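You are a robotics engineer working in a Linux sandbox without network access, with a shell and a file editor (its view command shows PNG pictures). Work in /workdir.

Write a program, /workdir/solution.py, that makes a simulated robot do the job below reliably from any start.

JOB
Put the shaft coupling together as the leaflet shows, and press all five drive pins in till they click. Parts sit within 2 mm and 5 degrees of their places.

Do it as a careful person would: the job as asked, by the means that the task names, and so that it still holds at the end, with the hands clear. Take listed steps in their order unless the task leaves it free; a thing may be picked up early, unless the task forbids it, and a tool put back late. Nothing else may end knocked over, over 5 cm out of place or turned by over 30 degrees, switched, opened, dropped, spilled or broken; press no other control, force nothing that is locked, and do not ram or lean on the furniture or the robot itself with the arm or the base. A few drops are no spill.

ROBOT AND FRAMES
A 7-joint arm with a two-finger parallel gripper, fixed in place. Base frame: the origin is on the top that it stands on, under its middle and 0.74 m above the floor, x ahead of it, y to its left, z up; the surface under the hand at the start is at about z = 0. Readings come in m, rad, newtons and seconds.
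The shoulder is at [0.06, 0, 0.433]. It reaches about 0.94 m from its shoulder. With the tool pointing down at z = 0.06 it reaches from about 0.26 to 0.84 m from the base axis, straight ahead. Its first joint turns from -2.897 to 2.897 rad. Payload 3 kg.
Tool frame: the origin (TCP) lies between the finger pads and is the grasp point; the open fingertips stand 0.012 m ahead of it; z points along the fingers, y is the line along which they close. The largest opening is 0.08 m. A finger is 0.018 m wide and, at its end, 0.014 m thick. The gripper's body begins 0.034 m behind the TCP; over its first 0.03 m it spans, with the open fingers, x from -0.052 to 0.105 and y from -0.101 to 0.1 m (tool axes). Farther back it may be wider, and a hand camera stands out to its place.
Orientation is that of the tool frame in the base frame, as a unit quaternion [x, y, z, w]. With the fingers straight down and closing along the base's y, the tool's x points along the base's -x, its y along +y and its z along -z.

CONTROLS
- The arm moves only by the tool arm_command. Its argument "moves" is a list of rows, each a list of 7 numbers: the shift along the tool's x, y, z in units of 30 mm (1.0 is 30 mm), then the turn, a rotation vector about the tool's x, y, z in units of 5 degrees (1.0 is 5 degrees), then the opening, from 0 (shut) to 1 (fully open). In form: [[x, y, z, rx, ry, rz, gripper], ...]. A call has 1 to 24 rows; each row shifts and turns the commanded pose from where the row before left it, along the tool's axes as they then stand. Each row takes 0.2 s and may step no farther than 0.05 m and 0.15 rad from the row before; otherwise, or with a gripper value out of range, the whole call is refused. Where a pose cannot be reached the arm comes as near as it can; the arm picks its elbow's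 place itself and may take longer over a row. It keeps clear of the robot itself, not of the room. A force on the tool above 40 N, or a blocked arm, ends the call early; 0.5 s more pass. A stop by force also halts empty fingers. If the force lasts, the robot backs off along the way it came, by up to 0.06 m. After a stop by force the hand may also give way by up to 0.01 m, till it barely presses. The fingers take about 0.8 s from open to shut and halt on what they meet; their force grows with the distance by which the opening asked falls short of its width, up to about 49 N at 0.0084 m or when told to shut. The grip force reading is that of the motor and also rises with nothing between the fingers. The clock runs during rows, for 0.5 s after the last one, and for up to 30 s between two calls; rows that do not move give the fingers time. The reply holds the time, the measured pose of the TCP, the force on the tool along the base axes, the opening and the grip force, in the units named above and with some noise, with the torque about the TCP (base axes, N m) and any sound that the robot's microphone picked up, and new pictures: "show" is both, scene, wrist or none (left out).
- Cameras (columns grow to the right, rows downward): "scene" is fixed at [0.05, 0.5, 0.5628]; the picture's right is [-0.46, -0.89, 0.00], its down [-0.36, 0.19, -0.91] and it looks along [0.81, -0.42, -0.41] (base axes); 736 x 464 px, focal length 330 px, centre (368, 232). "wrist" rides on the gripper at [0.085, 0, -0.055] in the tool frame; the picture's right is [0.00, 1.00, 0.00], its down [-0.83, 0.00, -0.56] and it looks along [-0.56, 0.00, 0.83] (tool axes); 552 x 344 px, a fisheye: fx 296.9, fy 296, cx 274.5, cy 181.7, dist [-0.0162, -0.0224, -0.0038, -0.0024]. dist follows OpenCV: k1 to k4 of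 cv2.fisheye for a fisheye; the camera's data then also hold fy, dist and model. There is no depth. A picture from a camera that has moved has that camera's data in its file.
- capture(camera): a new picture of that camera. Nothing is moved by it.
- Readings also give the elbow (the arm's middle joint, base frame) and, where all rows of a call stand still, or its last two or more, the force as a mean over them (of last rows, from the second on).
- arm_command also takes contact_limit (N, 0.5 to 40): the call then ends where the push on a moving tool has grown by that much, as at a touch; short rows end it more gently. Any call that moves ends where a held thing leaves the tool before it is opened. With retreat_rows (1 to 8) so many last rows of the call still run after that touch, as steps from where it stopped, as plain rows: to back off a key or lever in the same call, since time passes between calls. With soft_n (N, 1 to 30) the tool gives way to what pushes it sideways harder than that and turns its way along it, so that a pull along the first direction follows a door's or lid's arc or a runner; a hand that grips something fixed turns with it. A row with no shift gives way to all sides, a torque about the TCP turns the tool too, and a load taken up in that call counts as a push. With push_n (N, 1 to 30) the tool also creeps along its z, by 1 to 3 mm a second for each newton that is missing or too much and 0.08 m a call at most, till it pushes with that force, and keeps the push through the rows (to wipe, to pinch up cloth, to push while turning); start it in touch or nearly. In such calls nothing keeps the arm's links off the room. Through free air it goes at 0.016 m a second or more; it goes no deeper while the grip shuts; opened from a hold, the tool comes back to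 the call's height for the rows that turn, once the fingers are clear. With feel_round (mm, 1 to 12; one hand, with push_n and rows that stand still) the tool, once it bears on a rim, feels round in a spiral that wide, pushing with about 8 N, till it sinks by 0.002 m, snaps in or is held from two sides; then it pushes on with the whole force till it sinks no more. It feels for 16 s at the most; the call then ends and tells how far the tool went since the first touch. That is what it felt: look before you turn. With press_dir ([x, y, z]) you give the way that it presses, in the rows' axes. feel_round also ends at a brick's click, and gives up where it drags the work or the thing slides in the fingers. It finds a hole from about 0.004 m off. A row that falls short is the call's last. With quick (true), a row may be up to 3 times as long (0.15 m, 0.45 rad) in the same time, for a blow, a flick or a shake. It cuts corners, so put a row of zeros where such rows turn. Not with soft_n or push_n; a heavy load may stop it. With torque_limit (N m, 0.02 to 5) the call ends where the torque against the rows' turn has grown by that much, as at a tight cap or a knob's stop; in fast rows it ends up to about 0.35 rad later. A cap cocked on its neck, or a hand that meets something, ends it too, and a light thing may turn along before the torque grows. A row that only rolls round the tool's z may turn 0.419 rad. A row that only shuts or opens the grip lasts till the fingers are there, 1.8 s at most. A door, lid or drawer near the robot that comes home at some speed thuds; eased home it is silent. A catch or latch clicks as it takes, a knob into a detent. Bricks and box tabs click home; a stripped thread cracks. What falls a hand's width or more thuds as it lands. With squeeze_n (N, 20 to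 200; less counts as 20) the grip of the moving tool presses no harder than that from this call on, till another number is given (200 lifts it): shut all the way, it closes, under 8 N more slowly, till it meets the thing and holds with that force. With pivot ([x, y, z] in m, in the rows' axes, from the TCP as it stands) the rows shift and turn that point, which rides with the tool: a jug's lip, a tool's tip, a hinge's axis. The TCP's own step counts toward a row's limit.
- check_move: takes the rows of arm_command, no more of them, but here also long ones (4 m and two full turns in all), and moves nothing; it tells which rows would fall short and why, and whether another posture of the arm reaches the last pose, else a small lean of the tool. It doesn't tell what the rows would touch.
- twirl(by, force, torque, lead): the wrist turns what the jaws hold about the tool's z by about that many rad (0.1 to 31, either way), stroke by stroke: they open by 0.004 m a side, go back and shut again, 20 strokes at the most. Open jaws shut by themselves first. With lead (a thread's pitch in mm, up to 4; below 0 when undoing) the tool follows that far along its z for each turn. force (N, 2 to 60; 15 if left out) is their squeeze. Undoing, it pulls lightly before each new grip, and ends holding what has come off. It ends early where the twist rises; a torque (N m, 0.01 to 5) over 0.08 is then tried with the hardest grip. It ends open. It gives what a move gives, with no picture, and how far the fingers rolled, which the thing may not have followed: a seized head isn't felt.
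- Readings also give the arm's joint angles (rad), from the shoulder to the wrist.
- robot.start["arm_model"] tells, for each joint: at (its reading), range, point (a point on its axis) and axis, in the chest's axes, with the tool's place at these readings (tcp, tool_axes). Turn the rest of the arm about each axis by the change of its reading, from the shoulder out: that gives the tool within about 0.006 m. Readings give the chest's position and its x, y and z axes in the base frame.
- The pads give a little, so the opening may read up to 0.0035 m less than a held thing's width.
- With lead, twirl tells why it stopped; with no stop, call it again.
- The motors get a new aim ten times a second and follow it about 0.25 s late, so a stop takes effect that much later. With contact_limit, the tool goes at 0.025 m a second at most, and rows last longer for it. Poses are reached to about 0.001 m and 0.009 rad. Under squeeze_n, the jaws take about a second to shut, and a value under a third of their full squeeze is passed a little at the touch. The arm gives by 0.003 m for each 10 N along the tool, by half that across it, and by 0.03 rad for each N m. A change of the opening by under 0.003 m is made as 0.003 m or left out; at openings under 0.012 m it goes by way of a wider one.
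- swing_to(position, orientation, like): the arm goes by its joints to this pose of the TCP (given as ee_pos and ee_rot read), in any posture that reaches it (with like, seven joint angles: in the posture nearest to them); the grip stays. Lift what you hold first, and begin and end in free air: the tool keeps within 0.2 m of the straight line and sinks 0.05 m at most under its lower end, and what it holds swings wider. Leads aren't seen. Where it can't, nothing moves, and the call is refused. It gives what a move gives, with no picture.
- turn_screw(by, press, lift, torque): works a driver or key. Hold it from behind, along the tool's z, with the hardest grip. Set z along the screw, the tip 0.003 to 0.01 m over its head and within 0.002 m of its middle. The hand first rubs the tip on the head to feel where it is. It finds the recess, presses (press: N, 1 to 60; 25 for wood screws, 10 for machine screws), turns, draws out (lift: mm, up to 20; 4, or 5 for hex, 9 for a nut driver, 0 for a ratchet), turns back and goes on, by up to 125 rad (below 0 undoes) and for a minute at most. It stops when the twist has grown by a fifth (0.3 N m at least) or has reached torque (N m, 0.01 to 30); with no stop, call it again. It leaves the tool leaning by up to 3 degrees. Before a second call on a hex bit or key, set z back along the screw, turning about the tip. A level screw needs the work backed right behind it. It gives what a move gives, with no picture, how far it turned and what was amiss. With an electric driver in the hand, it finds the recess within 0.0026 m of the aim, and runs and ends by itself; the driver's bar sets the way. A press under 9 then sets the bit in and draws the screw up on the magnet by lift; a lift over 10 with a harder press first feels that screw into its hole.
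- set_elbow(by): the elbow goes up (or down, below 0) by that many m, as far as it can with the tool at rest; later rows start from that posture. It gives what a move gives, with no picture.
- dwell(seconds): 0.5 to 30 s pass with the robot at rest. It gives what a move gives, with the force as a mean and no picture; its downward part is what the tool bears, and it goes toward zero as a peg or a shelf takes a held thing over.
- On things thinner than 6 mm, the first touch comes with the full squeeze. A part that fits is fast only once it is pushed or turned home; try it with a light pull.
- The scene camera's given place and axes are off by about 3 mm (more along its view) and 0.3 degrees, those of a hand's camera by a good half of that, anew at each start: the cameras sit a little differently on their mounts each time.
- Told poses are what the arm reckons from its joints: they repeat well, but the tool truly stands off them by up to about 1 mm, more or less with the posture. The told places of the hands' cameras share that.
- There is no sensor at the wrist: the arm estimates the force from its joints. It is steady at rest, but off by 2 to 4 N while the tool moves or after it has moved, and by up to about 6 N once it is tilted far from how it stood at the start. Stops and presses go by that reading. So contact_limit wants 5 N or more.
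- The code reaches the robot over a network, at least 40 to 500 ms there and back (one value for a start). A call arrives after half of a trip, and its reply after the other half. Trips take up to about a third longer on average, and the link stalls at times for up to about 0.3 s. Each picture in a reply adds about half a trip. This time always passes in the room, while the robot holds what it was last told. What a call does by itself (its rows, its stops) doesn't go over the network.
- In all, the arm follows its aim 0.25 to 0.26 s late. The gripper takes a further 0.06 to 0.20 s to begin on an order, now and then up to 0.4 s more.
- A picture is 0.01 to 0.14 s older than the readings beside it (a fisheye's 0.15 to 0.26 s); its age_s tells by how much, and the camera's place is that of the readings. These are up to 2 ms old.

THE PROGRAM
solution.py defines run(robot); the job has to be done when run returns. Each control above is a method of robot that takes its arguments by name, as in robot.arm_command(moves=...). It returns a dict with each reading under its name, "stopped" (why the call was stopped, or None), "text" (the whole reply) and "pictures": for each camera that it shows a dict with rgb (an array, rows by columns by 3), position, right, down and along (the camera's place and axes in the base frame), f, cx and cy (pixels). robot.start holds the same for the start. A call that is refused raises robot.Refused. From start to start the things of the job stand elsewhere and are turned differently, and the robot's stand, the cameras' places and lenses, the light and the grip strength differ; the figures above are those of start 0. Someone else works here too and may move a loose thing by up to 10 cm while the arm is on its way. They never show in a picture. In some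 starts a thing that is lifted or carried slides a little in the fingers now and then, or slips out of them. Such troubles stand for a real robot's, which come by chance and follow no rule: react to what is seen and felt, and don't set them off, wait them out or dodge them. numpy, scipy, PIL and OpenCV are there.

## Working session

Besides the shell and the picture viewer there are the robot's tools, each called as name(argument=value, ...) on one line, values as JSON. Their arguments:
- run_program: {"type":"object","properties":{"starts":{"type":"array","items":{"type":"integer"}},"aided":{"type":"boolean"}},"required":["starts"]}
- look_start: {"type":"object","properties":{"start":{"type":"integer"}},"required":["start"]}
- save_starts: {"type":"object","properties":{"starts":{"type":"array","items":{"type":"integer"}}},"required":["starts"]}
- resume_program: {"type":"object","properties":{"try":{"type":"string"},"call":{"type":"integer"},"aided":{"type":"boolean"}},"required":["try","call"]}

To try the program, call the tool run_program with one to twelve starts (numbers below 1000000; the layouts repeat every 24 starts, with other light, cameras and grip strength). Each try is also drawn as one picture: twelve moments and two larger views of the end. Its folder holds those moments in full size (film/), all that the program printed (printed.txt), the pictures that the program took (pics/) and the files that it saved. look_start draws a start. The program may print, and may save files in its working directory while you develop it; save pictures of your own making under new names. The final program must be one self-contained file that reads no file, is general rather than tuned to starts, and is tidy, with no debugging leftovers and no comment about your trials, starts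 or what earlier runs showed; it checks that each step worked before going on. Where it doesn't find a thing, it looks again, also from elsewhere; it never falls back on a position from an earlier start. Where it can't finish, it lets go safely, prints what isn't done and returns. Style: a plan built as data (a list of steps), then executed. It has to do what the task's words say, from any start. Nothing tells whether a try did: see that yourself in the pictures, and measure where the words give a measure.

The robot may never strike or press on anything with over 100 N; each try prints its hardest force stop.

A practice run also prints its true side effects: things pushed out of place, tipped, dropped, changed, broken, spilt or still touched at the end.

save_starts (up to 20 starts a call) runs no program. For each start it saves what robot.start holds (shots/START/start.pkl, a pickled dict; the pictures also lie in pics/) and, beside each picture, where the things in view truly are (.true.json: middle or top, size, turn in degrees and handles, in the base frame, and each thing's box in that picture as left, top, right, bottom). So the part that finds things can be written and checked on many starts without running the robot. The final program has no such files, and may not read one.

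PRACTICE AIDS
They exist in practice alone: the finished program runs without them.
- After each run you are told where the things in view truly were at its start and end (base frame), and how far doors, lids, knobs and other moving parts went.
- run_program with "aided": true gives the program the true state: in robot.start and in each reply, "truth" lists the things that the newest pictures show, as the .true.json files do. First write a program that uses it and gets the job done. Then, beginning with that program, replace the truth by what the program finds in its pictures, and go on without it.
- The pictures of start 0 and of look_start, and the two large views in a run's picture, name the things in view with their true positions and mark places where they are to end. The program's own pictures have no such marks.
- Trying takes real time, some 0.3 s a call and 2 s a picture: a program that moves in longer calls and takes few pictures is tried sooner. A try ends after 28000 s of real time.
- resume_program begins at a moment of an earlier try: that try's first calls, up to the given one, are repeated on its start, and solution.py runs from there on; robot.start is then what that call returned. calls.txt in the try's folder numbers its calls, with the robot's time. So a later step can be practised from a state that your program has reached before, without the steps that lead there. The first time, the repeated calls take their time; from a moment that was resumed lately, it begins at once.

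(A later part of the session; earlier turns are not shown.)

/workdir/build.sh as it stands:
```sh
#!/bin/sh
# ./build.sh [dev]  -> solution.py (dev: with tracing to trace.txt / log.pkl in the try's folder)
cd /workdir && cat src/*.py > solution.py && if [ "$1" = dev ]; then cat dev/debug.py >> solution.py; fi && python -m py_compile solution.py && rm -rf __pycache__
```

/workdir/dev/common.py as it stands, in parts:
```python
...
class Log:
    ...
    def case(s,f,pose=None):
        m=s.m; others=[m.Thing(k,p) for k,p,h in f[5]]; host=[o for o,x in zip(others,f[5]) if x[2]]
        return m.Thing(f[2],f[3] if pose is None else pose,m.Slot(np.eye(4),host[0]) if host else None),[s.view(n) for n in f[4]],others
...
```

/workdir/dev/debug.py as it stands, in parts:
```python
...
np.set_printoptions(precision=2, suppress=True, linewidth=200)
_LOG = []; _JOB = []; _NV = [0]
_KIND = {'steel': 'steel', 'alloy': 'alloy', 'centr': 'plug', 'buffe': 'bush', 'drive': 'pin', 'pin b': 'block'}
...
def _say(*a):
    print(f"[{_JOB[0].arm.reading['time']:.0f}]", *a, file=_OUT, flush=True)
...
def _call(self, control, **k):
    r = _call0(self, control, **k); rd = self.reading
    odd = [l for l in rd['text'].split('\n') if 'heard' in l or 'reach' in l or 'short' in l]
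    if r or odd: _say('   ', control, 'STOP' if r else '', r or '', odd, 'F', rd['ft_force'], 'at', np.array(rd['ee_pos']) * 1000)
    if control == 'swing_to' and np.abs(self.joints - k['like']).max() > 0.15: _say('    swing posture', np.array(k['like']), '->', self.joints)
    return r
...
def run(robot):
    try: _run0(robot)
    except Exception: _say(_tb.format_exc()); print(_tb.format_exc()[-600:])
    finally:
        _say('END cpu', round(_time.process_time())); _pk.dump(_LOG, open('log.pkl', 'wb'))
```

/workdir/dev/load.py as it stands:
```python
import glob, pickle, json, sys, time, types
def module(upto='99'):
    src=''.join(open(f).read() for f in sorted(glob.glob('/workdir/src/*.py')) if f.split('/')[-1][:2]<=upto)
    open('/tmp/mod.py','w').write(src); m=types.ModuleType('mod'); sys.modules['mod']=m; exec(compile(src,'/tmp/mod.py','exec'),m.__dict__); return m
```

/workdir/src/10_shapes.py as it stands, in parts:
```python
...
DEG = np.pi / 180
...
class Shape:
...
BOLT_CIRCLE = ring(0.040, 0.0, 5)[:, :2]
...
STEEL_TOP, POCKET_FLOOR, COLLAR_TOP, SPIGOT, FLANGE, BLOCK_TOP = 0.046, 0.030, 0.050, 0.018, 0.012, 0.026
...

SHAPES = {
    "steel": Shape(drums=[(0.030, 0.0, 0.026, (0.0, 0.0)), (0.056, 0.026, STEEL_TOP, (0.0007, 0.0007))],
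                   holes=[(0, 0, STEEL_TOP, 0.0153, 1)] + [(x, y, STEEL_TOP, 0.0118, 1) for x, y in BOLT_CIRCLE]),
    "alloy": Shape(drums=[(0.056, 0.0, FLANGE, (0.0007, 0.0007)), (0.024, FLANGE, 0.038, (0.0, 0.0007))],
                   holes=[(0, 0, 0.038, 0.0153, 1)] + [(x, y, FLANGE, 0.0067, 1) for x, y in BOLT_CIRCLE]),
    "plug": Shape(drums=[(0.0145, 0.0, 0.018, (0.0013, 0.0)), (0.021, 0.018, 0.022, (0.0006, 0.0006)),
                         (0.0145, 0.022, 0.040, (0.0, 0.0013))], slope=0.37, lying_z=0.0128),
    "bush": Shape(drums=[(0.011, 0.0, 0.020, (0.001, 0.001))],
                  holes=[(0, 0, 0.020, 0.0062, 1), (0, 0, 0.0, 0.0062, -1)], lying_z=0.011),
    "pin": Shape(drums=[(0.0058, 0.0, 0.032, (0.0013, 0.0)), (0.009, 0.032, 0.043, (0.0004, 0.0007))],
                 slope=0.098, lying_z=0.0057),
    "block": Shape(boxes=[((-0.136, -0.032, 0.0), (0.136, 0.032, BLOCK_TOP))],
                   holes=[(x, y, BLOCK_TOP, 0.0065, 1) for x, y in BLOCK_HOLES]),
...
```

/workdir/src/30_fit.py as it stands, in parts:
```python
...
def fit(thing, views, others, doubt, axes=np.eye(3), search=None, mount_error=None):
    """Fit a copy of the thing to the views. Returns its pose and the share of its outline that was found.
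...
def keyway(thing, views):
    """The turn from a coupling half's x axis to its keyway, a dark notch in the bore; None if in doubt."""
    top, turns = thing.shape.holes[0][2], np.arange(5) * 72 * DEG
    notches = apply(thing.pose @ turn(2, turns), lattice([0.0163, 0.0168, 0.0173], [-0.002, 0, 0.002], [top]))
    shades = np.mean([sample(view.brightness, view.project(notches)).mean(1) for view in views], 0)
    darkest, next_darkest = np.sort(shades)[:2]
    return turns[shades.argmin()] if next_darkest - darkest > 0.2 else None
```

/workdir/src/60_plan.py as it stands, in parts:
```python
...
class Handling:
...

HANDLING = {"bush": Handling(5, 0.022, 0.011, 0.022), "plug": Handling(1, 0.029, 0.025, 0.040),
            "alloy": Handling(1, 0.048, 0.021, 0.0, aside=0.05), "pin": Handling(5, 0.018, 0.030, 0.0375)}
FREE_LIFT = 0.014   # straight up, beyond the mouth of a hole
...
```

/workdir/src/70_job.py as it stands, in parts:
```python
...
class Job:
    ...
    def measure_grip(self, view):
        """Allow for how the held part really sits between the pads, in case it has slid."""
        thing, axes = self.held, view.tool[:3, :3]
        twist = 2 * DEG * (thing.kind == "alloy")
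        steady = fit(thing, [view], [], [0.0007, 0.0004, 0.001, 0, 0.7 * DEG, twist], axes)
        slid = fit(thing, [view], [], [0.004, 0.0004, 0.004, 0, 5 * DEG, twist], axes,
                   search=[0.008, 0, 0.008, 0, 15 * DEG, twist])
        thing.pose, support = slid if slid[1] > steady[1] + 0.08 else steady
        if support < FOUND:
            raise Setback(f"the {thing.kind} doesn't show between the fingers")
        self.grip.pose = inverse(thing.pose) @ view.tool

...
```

```bash
cd /workdir && python - <<'EOF'
p='/workdir/src/10_shapes.py'; s=open(p).read()
a=s.index('SHAPES = {'); b=s.index('    "block": Shape')
s=s[:a]+'''SHAPES = {
    "steel": Shape(drums=[(0.030, 0.0, 0.0265, (0.0, 0.0)), (0.0559, 0.0265, STEEL_TOP, (0.0003, 0.0003))],
                   holes=[(0, 0, STEEL_TOP, 0.0142, 1)] + [(x, y, STEEL_TOP, 0.01125, 1) for x, y in BOLT_CIRCLE]),
    "alloy": Shape(drums=[(0.0559, 0.0, FLANGE, (0.0007, 0.0007)), (0.0231, FLANGE, 0.038, (0.0, 0.0007))],
                   holes=[(0, 0, 0.038, 0.0142, 1)] + [(x, y, FLANGE, 0.0067, 1) for x, y in BOLT_CIRCLE]),
    "plug": Shape(drums=[(0.014, 0.0, 0.018, (0.0013, 0.0)), (0.0208, 0.018, 0.022, (0.0003, 0.0003)),
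                         (0.014, 0.022, 0.040, (0.0, 0.0013))], slope=0.38, lying_z=0.0125),
    "bush": Shape(drums=[(0.0109, 0.0, 0.0196, (0.0017, 0.0017))],
                  holes=[(0, 0, 0.0196, 0.0061, 1), (0, 0, 0.0, 0.0061, -1)], lying_z=0.011),
    "pin": Shape(drums=[(0.0058, 0.0, 0.032, (0.0015, 0.0)), (0.0088, 0.032, 0.043, (0.0006, 0.0007))],
                 slope=0.098, lying_z=0.0057),
'''+s[b:]
open(p,'w').write(s)
p='/workdir/src/30_fit.py'; s=open(p).read()
s=s.replace("[0.0163, 0.0168, 0.0173]","[0.0156, 0.0162, 0.0168]")
open(p,'w').write(s)
p='/workdir/src/60_plan.py'; s=open(p).read()
s=s.replace('Handling(1, 0.029,','Handling(1, 0.028,').replace('Handling(1, 0.048,','Handling(1, 0.046,')
open(p,'w').write(s)
EOF
cat > dev/t_grip.py <<'EOF'
from common import *
m=module('70'); DEG=m.DEG
for r in sys.argv[1:]:
    L=Log(m,r); seen=set()
    for f in L.fits:
        if f[1]!='measure_grip' or f[4][0] in seen: continue
        seen.add(f[4][0]); t,v,o=L.case(f); ax=f[7]; tw=2*DEG*(t.kind=='alloy'); out=f'{t.kind:5} v{f[4][0]:<3}'
        for d,s in [([0.0007, 0.0004, 0.001, 0, 0.7 * DEG, tw],None),([0.004, 0.0004, 0.004, 0, 5 * DEG, tw],[0.008, 0, 0.008, 0, 15 * DEG, tw])]:
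            pose,sup=m.fit(t,v,[],d,ax,search=s); rv=m.Rotation.from_matrix(pose[:3,:3]@t.pose[:3,:3].T).as_rotvec()@ax/DEG
            out+=f' | {sup:.2f} tip {(pose-t.pose)[:3,3]@ax*1000} ry {rv[1]:.1f}'
        print(out)
EOF
python dev/t_grip.py 009_start26; cut -c1-250 runs/009_start26/trace.txt | sed 's/  */ /g' | grep -v "vias\|fit_\|measure" | tail -16
```

```text
bush  v12  | 0.93 tip [-0.26 -0.25  0.25] ry 0.2 | 0.97 tip [-0.6  -0.24  0.81] ry 1.6
bush  v15  | 0.93 tip [-0.14  0.17  0.13] ry 0.2 | 0.92 tip [-0.2   0.17  0.41] ry 1.5
bush  v18  | 0.95 tip [-0.01  0.74  0.37] ry 0.2 | 0.79 tip [ 1.67  0.65 -2.11] ry -2.9
bush  v21  | 0.97 tip [-0.11  0.54  0.  ] ry 0.2 | 0.97 tip [-0.15  0.53  0.16] ry 0.9
bush  v24  | 0.93 tip [-0.49  0.52 -0.04] ry 0.1 | 0.83 tip [ 0.86  0.47 -2.24] ry -3.1
plug  v27  | 0.81 tip [ 0.13  0.73 -0.87] ry 0.0 | 0.96 tip [-0.44  0.53  0.62] ry 4.2
plug  v28  | 0.78 tip [-0.03  0.05 -1.04] ry -0.3 | 0.95 tip [-0.48  0.13 -3.27] ry -7.3
alloy v32  | 0.90 tip [-0.12  0.65 -0.55] ry 0.2 | 0.90 tip [-0.13  0.65 -0.52] ry 0.3
pin   v35  | 0.94 tip [-0.04 -0.74 -1.05] ry 0.0 | 0.93 tip [-0.05 -0.76 -1.16] ry -1.5
pin   v39  | 0.97 tip [ 0.64  0.61 -0.74] ry 0.1 | 0.67 tip [ 8.67  0.24 -5.44] ry 2.6
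pin   v52  | 0.95 tip [-0.46  0.41 -0.27] ry 0.1 | 0.97 tip [-0.29  0.4  -0.49] ry 1.1
pin   v57  | 0.94 tip [-0.12 -0.18  0.43] ry -0.1 | 0.94 tip [-0.32 -0.17  0.59] ry -0.2
pin   v63  | 0.86 tip [-0.21 -0.85 -0.25] ry 0.1 | 0.71 tip [ 9.44 -0.39 -5.8 ] ry 1.7
[606] pick True 0.0165
[618] PLAN w18 pin at [342.84 282.84 7.8 ] -> alloy2 cost 0.7 (0.0,0.2) tilts 45,-39 q [ 0.71 0.84 -0.01 1.87 0.14 1.22 0.08] [-0.09 0.62 -0.03 1.99 0.79 1.01 -2.56] 0.3s
[633] pick True 0.0168
[647] insert True way 10.0 off [-0.37 -0.75 0.75] F [-1.2, -0.1, 0.2]
[664] arm_command ['heard: snap'] F [-3.0, 2.5, 12.8] at [592.8 56. 86.2]
[668] push 0.9 True
[668] PLAN w18 pin at [704.74 126.03 7.8 ] -> bench cost 1.5 (0.1,0.1) tilts 22,22 q [ 0.1 1.11 -0.01 1.23 0.29 1.12 0.55] [ 0.51 1.03 -0.01 1.39 0.34 1.02 0.6 ] 4.1s
[688] pick True 0.0168
[697] PLAN w18 pin at [584.26 367.09 7.8 ] -> alloy3 cost 0.7 (0.2,0.0) tilts 45,-39 q [ 0.39 1.27 -0.01 1.01 0.61 1.44 0.64] [ 0.12 1.02 -0. 1.2 0.07 1.61 -3.05] 0.3s
[700] pick False 0.0277
[700] PLAN w18 pin at [584.65 367.75 7.69] -> alloy3 cost 1.4 (0.1,0.4) tilts 35,-49 q [ 0.46 1.24 -0.01 1. 0.41 1.39 0.55] [ 0.04 1.22 0. 0.89 0.24 1.87 -2.87] 0.4s
[711] pick True 0.0168
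[725] insert True way 10.0 off [ 0.73 -0.1 0.2 ] F [-0.1, 2.6, 3.6]
[746] arm_command ['heard: snap'] F [-4.0, 3.5, 11.0] at [625. 90.1 86.2]
[748] push 1.1 True
[753] END cpu 116
```

```bash
cd /workdir && sed -i 's/slid\[1\] > steady\[1\] + 0.08/slid[1] > steady[1] + 0.2/' src/70_job.py && python - <<'EOF'
p='/workdir/dev/debug.py'; s=open(p).read()
s=s.replace("""'STOP' if r else '', r or '', odd,""","""'STOP' if r else '', (r or '').replace('the force on the tool changed by as much as was asked','TOUCH').split('; the commanded')[0], odd,""")
s=s.replace("_say('END cpu', round(_time.process_time()))","_say('END cpu', round(_time.process_time()), 'real', round(_time.time() - _T0))").replace("_LOG = [];","_T0 = _time.time(); _LOG = [];")
open(p,'w').write(s)
EOF
cat > dev/summ.py <<'EOF'
"""python dev/summ.py 010 [starts] : one line per try + oddities"""
import sys,glob,re
for d in sorted(glob.glob(f'/workdir/runs/{sys.argv[1]}_*')):
    if sys.argv[2:] and d.split('start')[-1] not in sys.argv[2:]: continue
    L=open(d+'/trace.txt').read().split('\n'); seq=''; odd=[]; grips=[]
    for l in L:
        l=re.sub(' +',' ',l)
        if 'PLAN' in l: k=l.split()[3]; seq+=' '+{'bush':'b','plug':'g','alloy':'a','pin':'p'}[k]+('>B'+l.split()[2][1:] if '-> bench' in l else '')
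        elif 'TOUCH' in l: seq+='.'
        elif 'pick False' in l: seq+='?'
        elif 'insert False' in l: seq+='X'
        elif 'push' in l: seq+='!' if 'True' in l else '~'
        elif 'SETBACK' in l: seq+=' ##'; odd.append(l[:150])
        elif 'snap' in l and 'STOP' not in l: pass
        elif any(w in l for w in('STOP','heard','reach','short','posture','Error','Traceback')): odd.append(l[:210])
        elif 'measure_grip' in l:
            grips.append(l)
            if len(grips)%2==0:
                a,b=[float(x.split('sup ')[1][:4]) for x in grips[-2:]]
                if a<.72 or b>a+.2: odd.append(grips[-2][:130]+' || '+grips[-1].split('sup')[1][:100])
        elif 'sup ' in l and float(l.split('sup ')[1][:4])<.55 and 'block' not in l: odd.append(l[:130])
    print(d.split('/')[-1],seq,L[-2])
    for o in odd[:14]: print('    ',o)
EOF
./build.sh dev
```

```text
(no output)
```

run_program(starts=[36,37,38,39,40,41], aided=true)

```text
start 36: the program ran to its end; ended at 716 s after 405 calls; force stops 0; side effects: none; picture: runs/010_start36/film.png
truly, at the start (base frame, m): steel coupling half middle [0.278, 0.483, 0.023], turned 12.0 degrees; centring plug middle [0.152, 0.491, 0.02], turned -176.0 degrees; alloy coupling half middle [0.192, 0.232, 0.019], turned -87.0 degrees; buffer bush middle [0.343, 0.696, 0.01], turned -62.0 degrees; buffer bush middle [0.449, 0.495, 0.01], turned 64.0 degrees; buffer bush middle [0.214, 0.743, 0.01], turned -86.0 degrees; buffer bush middle [0.438, 0.546, 0.01], turned 29.0 degrees; buffer bush middle [0.414, 0.412, 0.01], turned -37.0 degrees; drive pin middle [0.505, 0.401, 0.008], turned 17.0 degrees; drive pin middle [0.222, 0.318, 0.008], turned -164.0 degrees; drive pin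 middle [0.5, 0.11, 0.008], turned 167.0 degrees; drive pin middle [0.472, 0.166, 0.008], turned -4.0 degrees; drive pin middle [0.379, 0.121, 0.008], turned 135.0 degrees
truly, at the end (base frame, m): steel coupling half middle [0.278, 0.482, 0.023], turned 12.0 degrees; centring plug middle [0.278, 0.483, 0.048], turned 165.0 degrees; alloy coupling half middle [0.278, 0.483, 0.069], turned 11.0 degrees; drive pin middle [0.298, 0.448, 0.052], turned -22.0 degrees; drive pin middle [0.251, 0.453, 0.052], turned -152.0 degrees; drive pin middle [0.242, 0.499, 0.052], turned 129.0 degrees; drive pin middle [0.317, 0.491, 0.053], turned 37.0 degrees; drive pin middle [0.282, 0.522, 0.052], turned 83.0 degrees; pin block middle [0.414, 0.216, 0.013], turned -83.0 degrees; shaft coupling leaflet middle [0.634, 0.432, 0.133], turned -91.0 degrees
put bush 3 into a pocket: the bush isn't between the fingers
The coupling is assembled and all five pins have clicked.

start 37: the program ran to its end; ended at 477 s after 226 calls; force stops 0; side effects: none; picture: runs/010_start37/film.png
truly, at the start (base frame, m): steel coupling half middle [0.154, 0.718, 0.023], turned 86.0 degrees; centring plug middle [0.214, 0.574, 0.02], turned 143.0 degrees; alloy coupling half middle [0.218, 0.235, 0.019], turned 58.0 degrees; buffer bush middle [0.153, 0.561, 0.01], turned -2.0 degrees; buffer bush middle [0.303, 0.629, 0.01], turned 17.0 degrees; buffer bush middle [0.247, 0.802, 0.01], turned 90.0 degrees; buffer bush middle [0.269, 0.503, 0.01], turned -104.0 degrees; buffer bush middle [0.368, 0.42, 0.01], turned 96.0 degrees; drive pin middle [0.13, 0.488, 0.008], turned 40.0 degrees; drive pin middle [0.358, 0.048, 0.008], turned 14.0 degrees; drive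 pin middle [0.435, 0.116, 0.008], turned 163.0 degrees; drive pin middle [0.478, 0.184, 0.008], turned -14.0 degrees; drive pin middle [0.333, 0.35, 0.008], turned 38.0 degrees
truly, at the end (base frame, m): steel coupling half middle [0.154, 0.718, 0.023], turned 87.0 degrees; centring plug middle [0.214, 0.574, 0.02], turned 143.0 degrees; alloy coupling half middle [0.218, 0.235, 0.019], turned 58.0 degrees; buffer bush middle [0.117, 0.732, 0.04], turned 10.0 degrees; buffer bush middle [0.176, 0.685, 0.04], turned 31.0 degrees; buffer bush middle [0.247, 0.802, 0.01], turned 90.0 degrees; buffer bush middle [0.193, 0.729, 0.04], turned 124.0 degrees; drive pin middle [0.13, 0.488, 0.008], turned 40.0 degrees; drive pin middle [0.358, 0.048, 0.008], turned 14.0 degrees; drive pin middle [0.435, 0.116, 0.008], turned 163.0 degrees; drive pin middle [0.478, 0.184, 0.008], turned -14.0 degrees; drive pin middle [0.333, 0.35, 0.008], turned 38.0 degrees; shaft coupling leaflet middle [0.56, 0.478, 0.133], turned -91.0 degrees
put bush 5 into a pocket: no way to take a bush to its place
put bush 5 into a pocket: no way to take a bush to its place
put bush 5 into a pocket: no way to take a bush to its place
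put bush 5 into a pocket: no way to take a bush to its place
put bush 5 into a pocket: no way to take a bush to its place
Not done: put bush 5 into a pocket; put the plug into the bore; put the alloy half on, keyway over keyway; set pin 1 into its hole; press pin 1 till it clicks; set pin 2 into its hole; press pin 2 till it clicks; set pin 3 into its hole; press pin 3 till it clicks; set pin 4 into its hole; press pin 4 till it clicks; set pin 5 into its hole; press pin 5 till it clicks; move clear

start 38: the program ran to its end; ended at 653 s after 355 calls; force stops 0; side effects: none; picture: runs/010_start38/film.png
truly, at the start (base frame, m): steel coupling half middle [0.39, 0.175, 0.023], turned -17.0 degrees; centring plug middle [0.597, 0.04, 0.02], turned 139.0 degrees; alloy coupling half middle [0.311, -0.125, 0.019], turned -47.0 degrees; buffer bush middle [0.738, 0.273, 0.01], turned -54.0 degrees; buffer bush middle [0.524, 0.01, 0.01], turned 157.0 degrees; buffer bush middle [0.719, 0.131, 0.01], turned 67.0 degrees; buffer bush middle [0.834, 0.319, 0.01], turned 90.0 degrees; buffer bush middle [0.557, 0.252, 0.01], turned -116.0 degrees; drive pin middle [0.566, 0.12, 0.008], turned -45.0 degrees; drive pin middle [0.69, -0.007, 0.008], turned -26.0 degrees; drive pin middle [0.45, -0.044, 0.008], turned -61.0 degrees; drive pin middle [0.431, -0.3, 0.008], turned -78.0 degrees; drive pin middle [0.29, -0.002, 0.008], turned -153.0 degrees; pin block middle [0.417, -0.191, 0.013], turned -135.0 degrees; shaft coupling leaflet middle [0.711, -0.168, 0.133], turned -136.0 degrees
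truly, at the end (base frame, m): steel coupling half middle [0.39, 0.175, 0.023], turned -18.0 degrees; centring plug middle [0.39, 0.176, 0.048], turned 151.0 degrees; alloy coupling half middle [0.39, 0.176, 0.069], turned -17.0 degrees; buffer bush middle [0.39, 0.135, 0.04], turned -131.0 degrees; buffer bush middle [0.366, 0.207, 0.04], turned 80.0 degrees; drive pin middle [0.566, 0.12, 0.008], turned -45.0 degrees; drive pin middle [0.69, -0.007, 0.008], turned -26.0 degrees; drive pin middle [0.352, 0.163, 0.063], turned 56.0 degrees; drive pin middle [0.29, -0.002, 0.008], turned -153.0 degrees; pin block middle [0.417, -0.191, 0.013], turned -135.0 degrees
press pin 1 till it clicks: the pin doesn't click home
press pin 1 till it clicks: the pin doesn't click home
press pin 1 till it clicks: the pin doesn't click home
press pin 1 till it clicks: the pin doesn't click home
press pin 1 till it clicks: the pin doesn't click home
Not done: press pin 1 till it clicks; set pin 2 into its hole; press pin 2 till it clicks; set pin 3 into its hole; press pin 3 till it clicks; set pin 4 into its hole; press pin 4 till it clicks; set pin 5 into its hole; press pin 5 till it clicks; move clear

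start 39: the program ran to its end; ended at 810 s after 354 calls; force stops 0; side effects: none; picture: runs/010_start39/film.png
truly, at the start (base frame, m): steel coupling half middle [0.238, 0.268, 0.023], turned 34.0 degrees; centring plug middle [0.434, 0.321, 0.02], turned -85.0 degrees; alloy coupling half middle [0.305, 0.071, 0.019], turned -102.0 degrees; buffer bush middle [0.295, 0.673, 0.01], turned 136.0 degrees; buffer bush middle [0.33, 0.507, 0.01], turned 5.0 degrees; buffer bush middle [0.341, 0.442, 0.01], turned 153.0 degrees; buffer bush middle [0.5, 0.62, 0.01], turned 26.0 degrees; buffer bush middle [0.413, 0.395, 0.01], turned -1.0 degrees; drive pin middle [0.46, 0.247, 0.008], turned -84.0 degrees; drive pin middle [0.485, 0.143, 0.008], turned -167.0 degrees; drive pin middle [0.393, 0.261, 0.008], turned 131.0 degrees; drive pin middle [0.53, -0.072, 0.008], turned -78.0 degrees; drive pin middle [0.394, -0.132, 0.008], turned -26.0 degrees
truly, at the end (base frame, m): steel coupling half middle [0.238, 0.268, 0.023], turned 34.0 degrees; centring plug middle [0.237, 0.268, 0.048], turned -67.0 degrees; alloy coupling half middle [0.238, 0.268, 0.069], turned 34.0 degrees; buffer bush middle [0.198, 0.269, 0.04], turned -144.0 degrees; buffer bush middle [0.226, 0.307, 0.04], turned 12.0 degrees; buffer bush middle [0.269, 0.244, 0.04], turned 1.0 degrees; drive pin middle [0.46, 0.247, 0.008], turned -84.0 degrees; drive pin middle [0.485, 0.143, 0.008], turned -167.0 degrees; drive pin middle [0.393, 0.261, 0.008], turned 131.0 degrees; drive pin middle [0.53, -0.072, 0.008], turned -78.0 degrees; drive pin middle [0.224, 0.231, 0.063], turned 75.0 degrees; pin block middle [0.43, 0.06, 0.013], turned -90.0 degrees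; shaft coupling leaflet middle [0.628, 0.343, 0.133], turned -89.0 degrees
press pin 1 till it clicks: the pin doesn't click home
press pin 1 till it clicks: the pin doesn't click home
press pin 1 till it clicks: the pin doesn't click home
press pin 1 till it clicks: the pin doesn't click home
press pin 1 till it clicks: the pin doesn't click home
Not done: press pin 1 till it clicks; set pin 2 into its hole; press pin 2 till it clicks; set pin 3 into its hole; press pin 3 till it clicks; set pin 4 into its hole; press pin 4 till it clicks; set pin 5 into its hole; press pin 5 till it clicks; move clear

start 40: the program ran to its end; ended at 1065 s after 572 calls; force stops 0; side effects: none; picture: runs/010_start40/film.png
truly, at the start (base frame, m): steel coupling half middle [0.434, 0.06, 0.023], turned -49.0 degrees; centring plug middle [0.646, 0.05, 0.02], turned 140.0 degrees; alloy coupling half middle [0.266, -0.112, 0.019], turned 138.0 degrees; buffer bush middle [0.458, -0.072, 0.01], turned 45.0 degrees; buffer bush middle [0.791, 0.156, 0.01], turned 60.0 degrees; buffer bush middle [0.554, 0.093, 0.01], turned -151.0 degrees; buffer bush middle [0.574, 0.329, 0.01], turned -134.0 degrees; buffer bush middle [0.692, 0.267, 0.01], turned 67.0 degrees; drive pin middle [0.516, -0.176, 0.008], turned -7.0 degrees; drive pin middle [0.506, 0.139, 0.008], turned 124.0 degrees; drive pin middle [0.373, -0.072, 0.008], turned -6.0 degrees; drive pin middle [0.535, -0.111, 0.008], turned -92.0 degrees; drive pin middle [0.332, 0.019, 0.008], turned 0.0 degrees
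truly, at the end (base frame, m): steel coupling half middle [0.375, 0.091, 0.023], turned -48.0 degrees; centring plug middle [0.375, 0.091, 0.048], turned -112.0 degrees; alloy coupling half middle [0.375, 0.091, 0.069], turned -48.0 degrees; drive pin middle [0.402, 0.061, 0.052], turned -43.0 degrees; drive pin middle [0.371, 0.131, 0.052], turned -161.0 degrees; drive pin middle [0.355, 0.056, 0.052], turned -120.0 degrees; drive pin middle [0.336, 0.099, 0.052], turned -18.0 degrees; drive pin middle [0.412, 0.107, 0.052], turned -68.0 degrees; pin block middle [0.383, -0.241, 0.013], turned -138.0 degrees; shaft coupling leaflet middle [0.677, -0.212, 0.133], turned -136.0 degrees
put bush 1 into a pocket: the arm was stopped: stopped in row 4: the held thing left the tool; the commanded pose is now the measured one
put the plug into the bore: the arm was stopped: the held thing left the tool; the commanded pose is now the measured one
set pin 3 into its hole: the arm was stopped: the held thing left the tool; the commanded pose is now the measured one
set pin 3 into its hole: swing_to was refused: it found no way there; nothing moved
The coupling is assembled and all five pins have clicked.

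start 41: the program ran to its end; ended at 1122 s after 544 calls; force stops 0; side effects: none; picture: runs/010_start41/film.png
truly, at the start (base frame, m): steel coupling half middle [0.399, 0.384, 0.023], turned 9.0 degrees; centring plug middle [0.167, 0.331, 0.02], turned 13.0 degrees; alloy coupling half middle [0.246, 0.131, 0.019], turned 99.0 degrees; buffer bush middle [0.303, 0.643, 0.01], turned -86.0 degrees; buffer bush middle [0.403, 0.725, 0.01], turned 109.0 degrees; buffer bush middle [0.2, 0.488, 0.01], turned 124.0 degrees; buffer bush middle [0.446, 0.536, 0.01], turned -82.0 degrees; buffer bush middle [0.266, 0.366, 0.01], turned 24.0 degrees; drive pin middle [0.337, 0.01, 0.008], turned -92.0 degrees; drive pin middle [0.39, -0.017, 0.008], turned -92.0 degrees; drive pin middle [0.507, 0.004, 0.008], turned -64.0 degrees; drive pin middle [0.315, 0.25, 0.008], turned -166.0 degrees; drive pin middle [0.497, 0.134, 0.008], turned -37.0 degrees; shaft coupling leaflet middle [0.614, 0.506, 0.133], turned -86.0 degrees; pin block middle [0.43, 0.16, 0.013], turned -90.0 degrees
truly, at the end (base frame, m): steel coupling half middle [0.399, 0.384, 0.023], turned 9.0 degrees; centring plug middle [0.399, 0.384, 0.048], turned 5.0 degrees; alloy coupling half middle [0.399, 0.384, 0.069], turned 9.0 degrees; drive pin middle [0.405, 0.424, 0.052], turned 42.0 degrees; drive pin middle [0.439, 0.391, 0.052], turned 4.0 degrees; drive pin middle [0.364, 0.403, 0.052], turned 179.0 degrees; drive pin middle [0.371, 0.356, 0.052], turned -77.0 degrees; drive pin middle [0.418, 0.349, 0.052], turned -63.0 degrees; shaft coupling leaflet middle [0.614, 0.506, 0.133], turned -86.0 degrees; pin block middle [0.43, 0.16, 0.013], turned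 -90.0 degrees
put the alloy half on, keyway over keyway: the alloy isn't where it was
press pin 3 till it clicks: swing_to was refused: it found no way there; nothing moved
set pin 5 into its hole: swing_to was refused: it found no way there; nothing moved
The coupling is assembled and all five pins have clicked.
```

```bash
cd /workdir; python dev/summ.py 010
```

```text
010_start36  b b b ## b b b g a p! p! p! p>B43? p>B43? p>B43 p! p>B12? p>B43 p! [716] END cpu 110 real 1224
     [151] !! SETBACK in pick the bush isn't between the fingers
     [286] measure_grip bush v33 sup 0.67 d [-0.19 -0.52 -0.76] r [-0. 0.04 0. ] TRUE-ERR [ 0.13 -0.31 0.39]  ||  0.86 d [ 0.63 -0.53 -1.76] r [-0. -1.56 0. ] TRUE-ERR [-0.8 -0.79 1.15] 
     [543] fit_level pin v55 sup 0.51 d [1.05 2.04 0.06] r [-0. 0. -6.33] TRUE-ERR [-2.4 -2.23 -0.14] 
010_start37  b b. b.... b b? b? [477] END cpu 109 real 750
010_start38  b b b b b? b.....X g a p p.~.~.~.~.~ [653] END cpu 105 real 1066
     [228] measure_grip bush v25 sup 0.71 d [0.66 0.46 0.6 ] r [ 0. -0.05 0. ] TRUE-ERR [ 0.15 0.2 -0.69]  ||  0.96 d [ 3.47 0.48 -1.72] r [-0. -2.58 -0. ] TRUE-ERR [-0.97 -0.38 2.73] 
     [513] swing posture [-0.12 0.03 -0. 2.51 -0.01 1.04 -0.01] -> [-0.41 0.04 0.28 2.51 -0.02 1.04 0. ]
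     [574] swing posture [-0. 0.03 -0.01 2.51 -0.01 1.04 -0.01] -> [-0.24 0.03 0.22 2.51 -0.01 1.04 0. ]
010_start39  b b b. b b g a p>B18 p p.~.~.~.~.~ [810] END cpu 120 real 1275
     [194] measure_grip bush v18 sup 0.69 d [-0.12 0.24 -0.75] r [0. 0.03 0. ] TRUE-ERR [0.82 0.03 0.38]  ||  0.95 d [ 3.05 0.33 -3.25] r [ 0. -3.9 0. ] TRUE-ERR [-0.23 -1.04 4.12] 
     [240] measure_grip bush v21 sup 0.58 d [0.32 0.12 0.1 ] r [ 0. -0.04 0. ] TRUE-ERR [-0.11 0.41 -0.15]  ||  0.98 d [ 3.64 0.17 -2.52] r [ 0. -3.9 0. ] TRUE-ERR [-0.85 -0.98 3.77] 
     [278] measure_grip bush v24 sup 0.68 d [ 0.28 -0.09 -0. ] r [ 0. -0.19 0. ] TRUE-ERR [-0.12 -0. 0.66]  ||  0.96 d [ 3.04 0.02 -2.34] r [ 0. -2.76 0. ] TRUE-ERR [-0.75 -1.06 4.06] 
     [639] swing posture [ 0.13 -0.02 0. 2.6 -0.01 1.01 -0.01] -> [-0.05 -0.02 0.19 2.6 -0.01 1.01 -0.02]
010_start40  b ## b.. b b.. b b g g a p p! p>B43 p! p>B18 p p p! p>B43? p>B43? p>B43 p! p>B43 p? p! [1064] END cpu 166 real 1807
     [94] arm_command STOP stopped in row 4: the held thing left the tool [] F [1.1, -0.3, -0.3] at [553.5 93.6 82.5]
     [94] !! SETBACK in pick the arm was stopped: stopped in row 4: the held thing left the tool; the commanded pose is now the measured one
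     [290] measure_grip bush v30 sup 0.76 d [ 0.29 -0.47 0.32] r [ 0. -0.06 0. ] TRUE-ERR [ 0.62 -0.71 0.57]  ||  0.98 d [ 3.3 -0.58 -1.84] r [ 0. -5. 0.] TRUE-ERR [-0.85 -1.12 3.95] 
     [321] measure_grip bush v33 sup 0.61 d [ 0.71 -0.36 0.81] r [ 0. -0.02 0. ] TRUE-ERR [ 0.68 -0.73 -0.02]  ||  0.93 d [ 4.08 -0.33 -1.99] r [ 0. -3.09 0. ] TRUE-ERR [-0.82 -1.02 4.09] 
     [350] swing_to STOP the held thing left the tool [] F [1.1, 0.2, 0.8] at [589.4 82. 113.5]
     [700] swing_to STOP the held thing left the tool [] F [0.9, -0.6, 0.1] at [485.7 271.6 95.4]
     [892] fit_level pin v85 sup 0.46 d [-2.01 0.69 -0.07] r [-0. 0. 3.35] TRUE-ERR [ 1.16 -2.34 -0.26] 
     [985] fit_level steel v92 sup 0.00 d [0. 0. 0.] r [0. 0. 0.] TRUE-ERR [-0.53 -0.35 -0.11] yaw -0.0 
010_start41  b b b b b? b g a p>B12 p p! p>B12 p? p.! p>B18 p~! p>B18 p...! p>B12 p p! [1122] END cpu 138 real 1942
     [306] fit_level alloy v30 sup 0.17 d [ 2.12 -3.57 -0.08] r [-0. -0. -2.75] TRUE-ERR [ 64.74 -10.23 -0.08] yaw -107.2 
     [420] swing posture [-0.07 0.5 0. 2.78 0. -0.13 -2.74] -> [-0.07 0.5 -0.05 2.77 -0.18 -0.13 -2.6 ]
     [505] measure_grip pin v47 sup 0.69 d [ 0.06 -0.2 -0.67] r [ 0. 0.15 -0. ] TRUE-ERR [-0.2 -0.67 0.78]  ||  0.71 d [ 1.23 -0.17 -1.38] r [ 0. 0.48 -0. ] TRUE-ERR [ 0.96 -0.54 1.49] 
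     [882] measure_grip pin v71 sup 0.71 d [0.12 0.27 0.61] r [-0. -0.01 0. ] TRUE-ERR [-0.72 -0.28 0.96]  ||  0.69 d [0.02 0.27 0.73] r [-0. 0.14 0. ] TRUE-ERR [-0.82 -0.4 0.93] 
```

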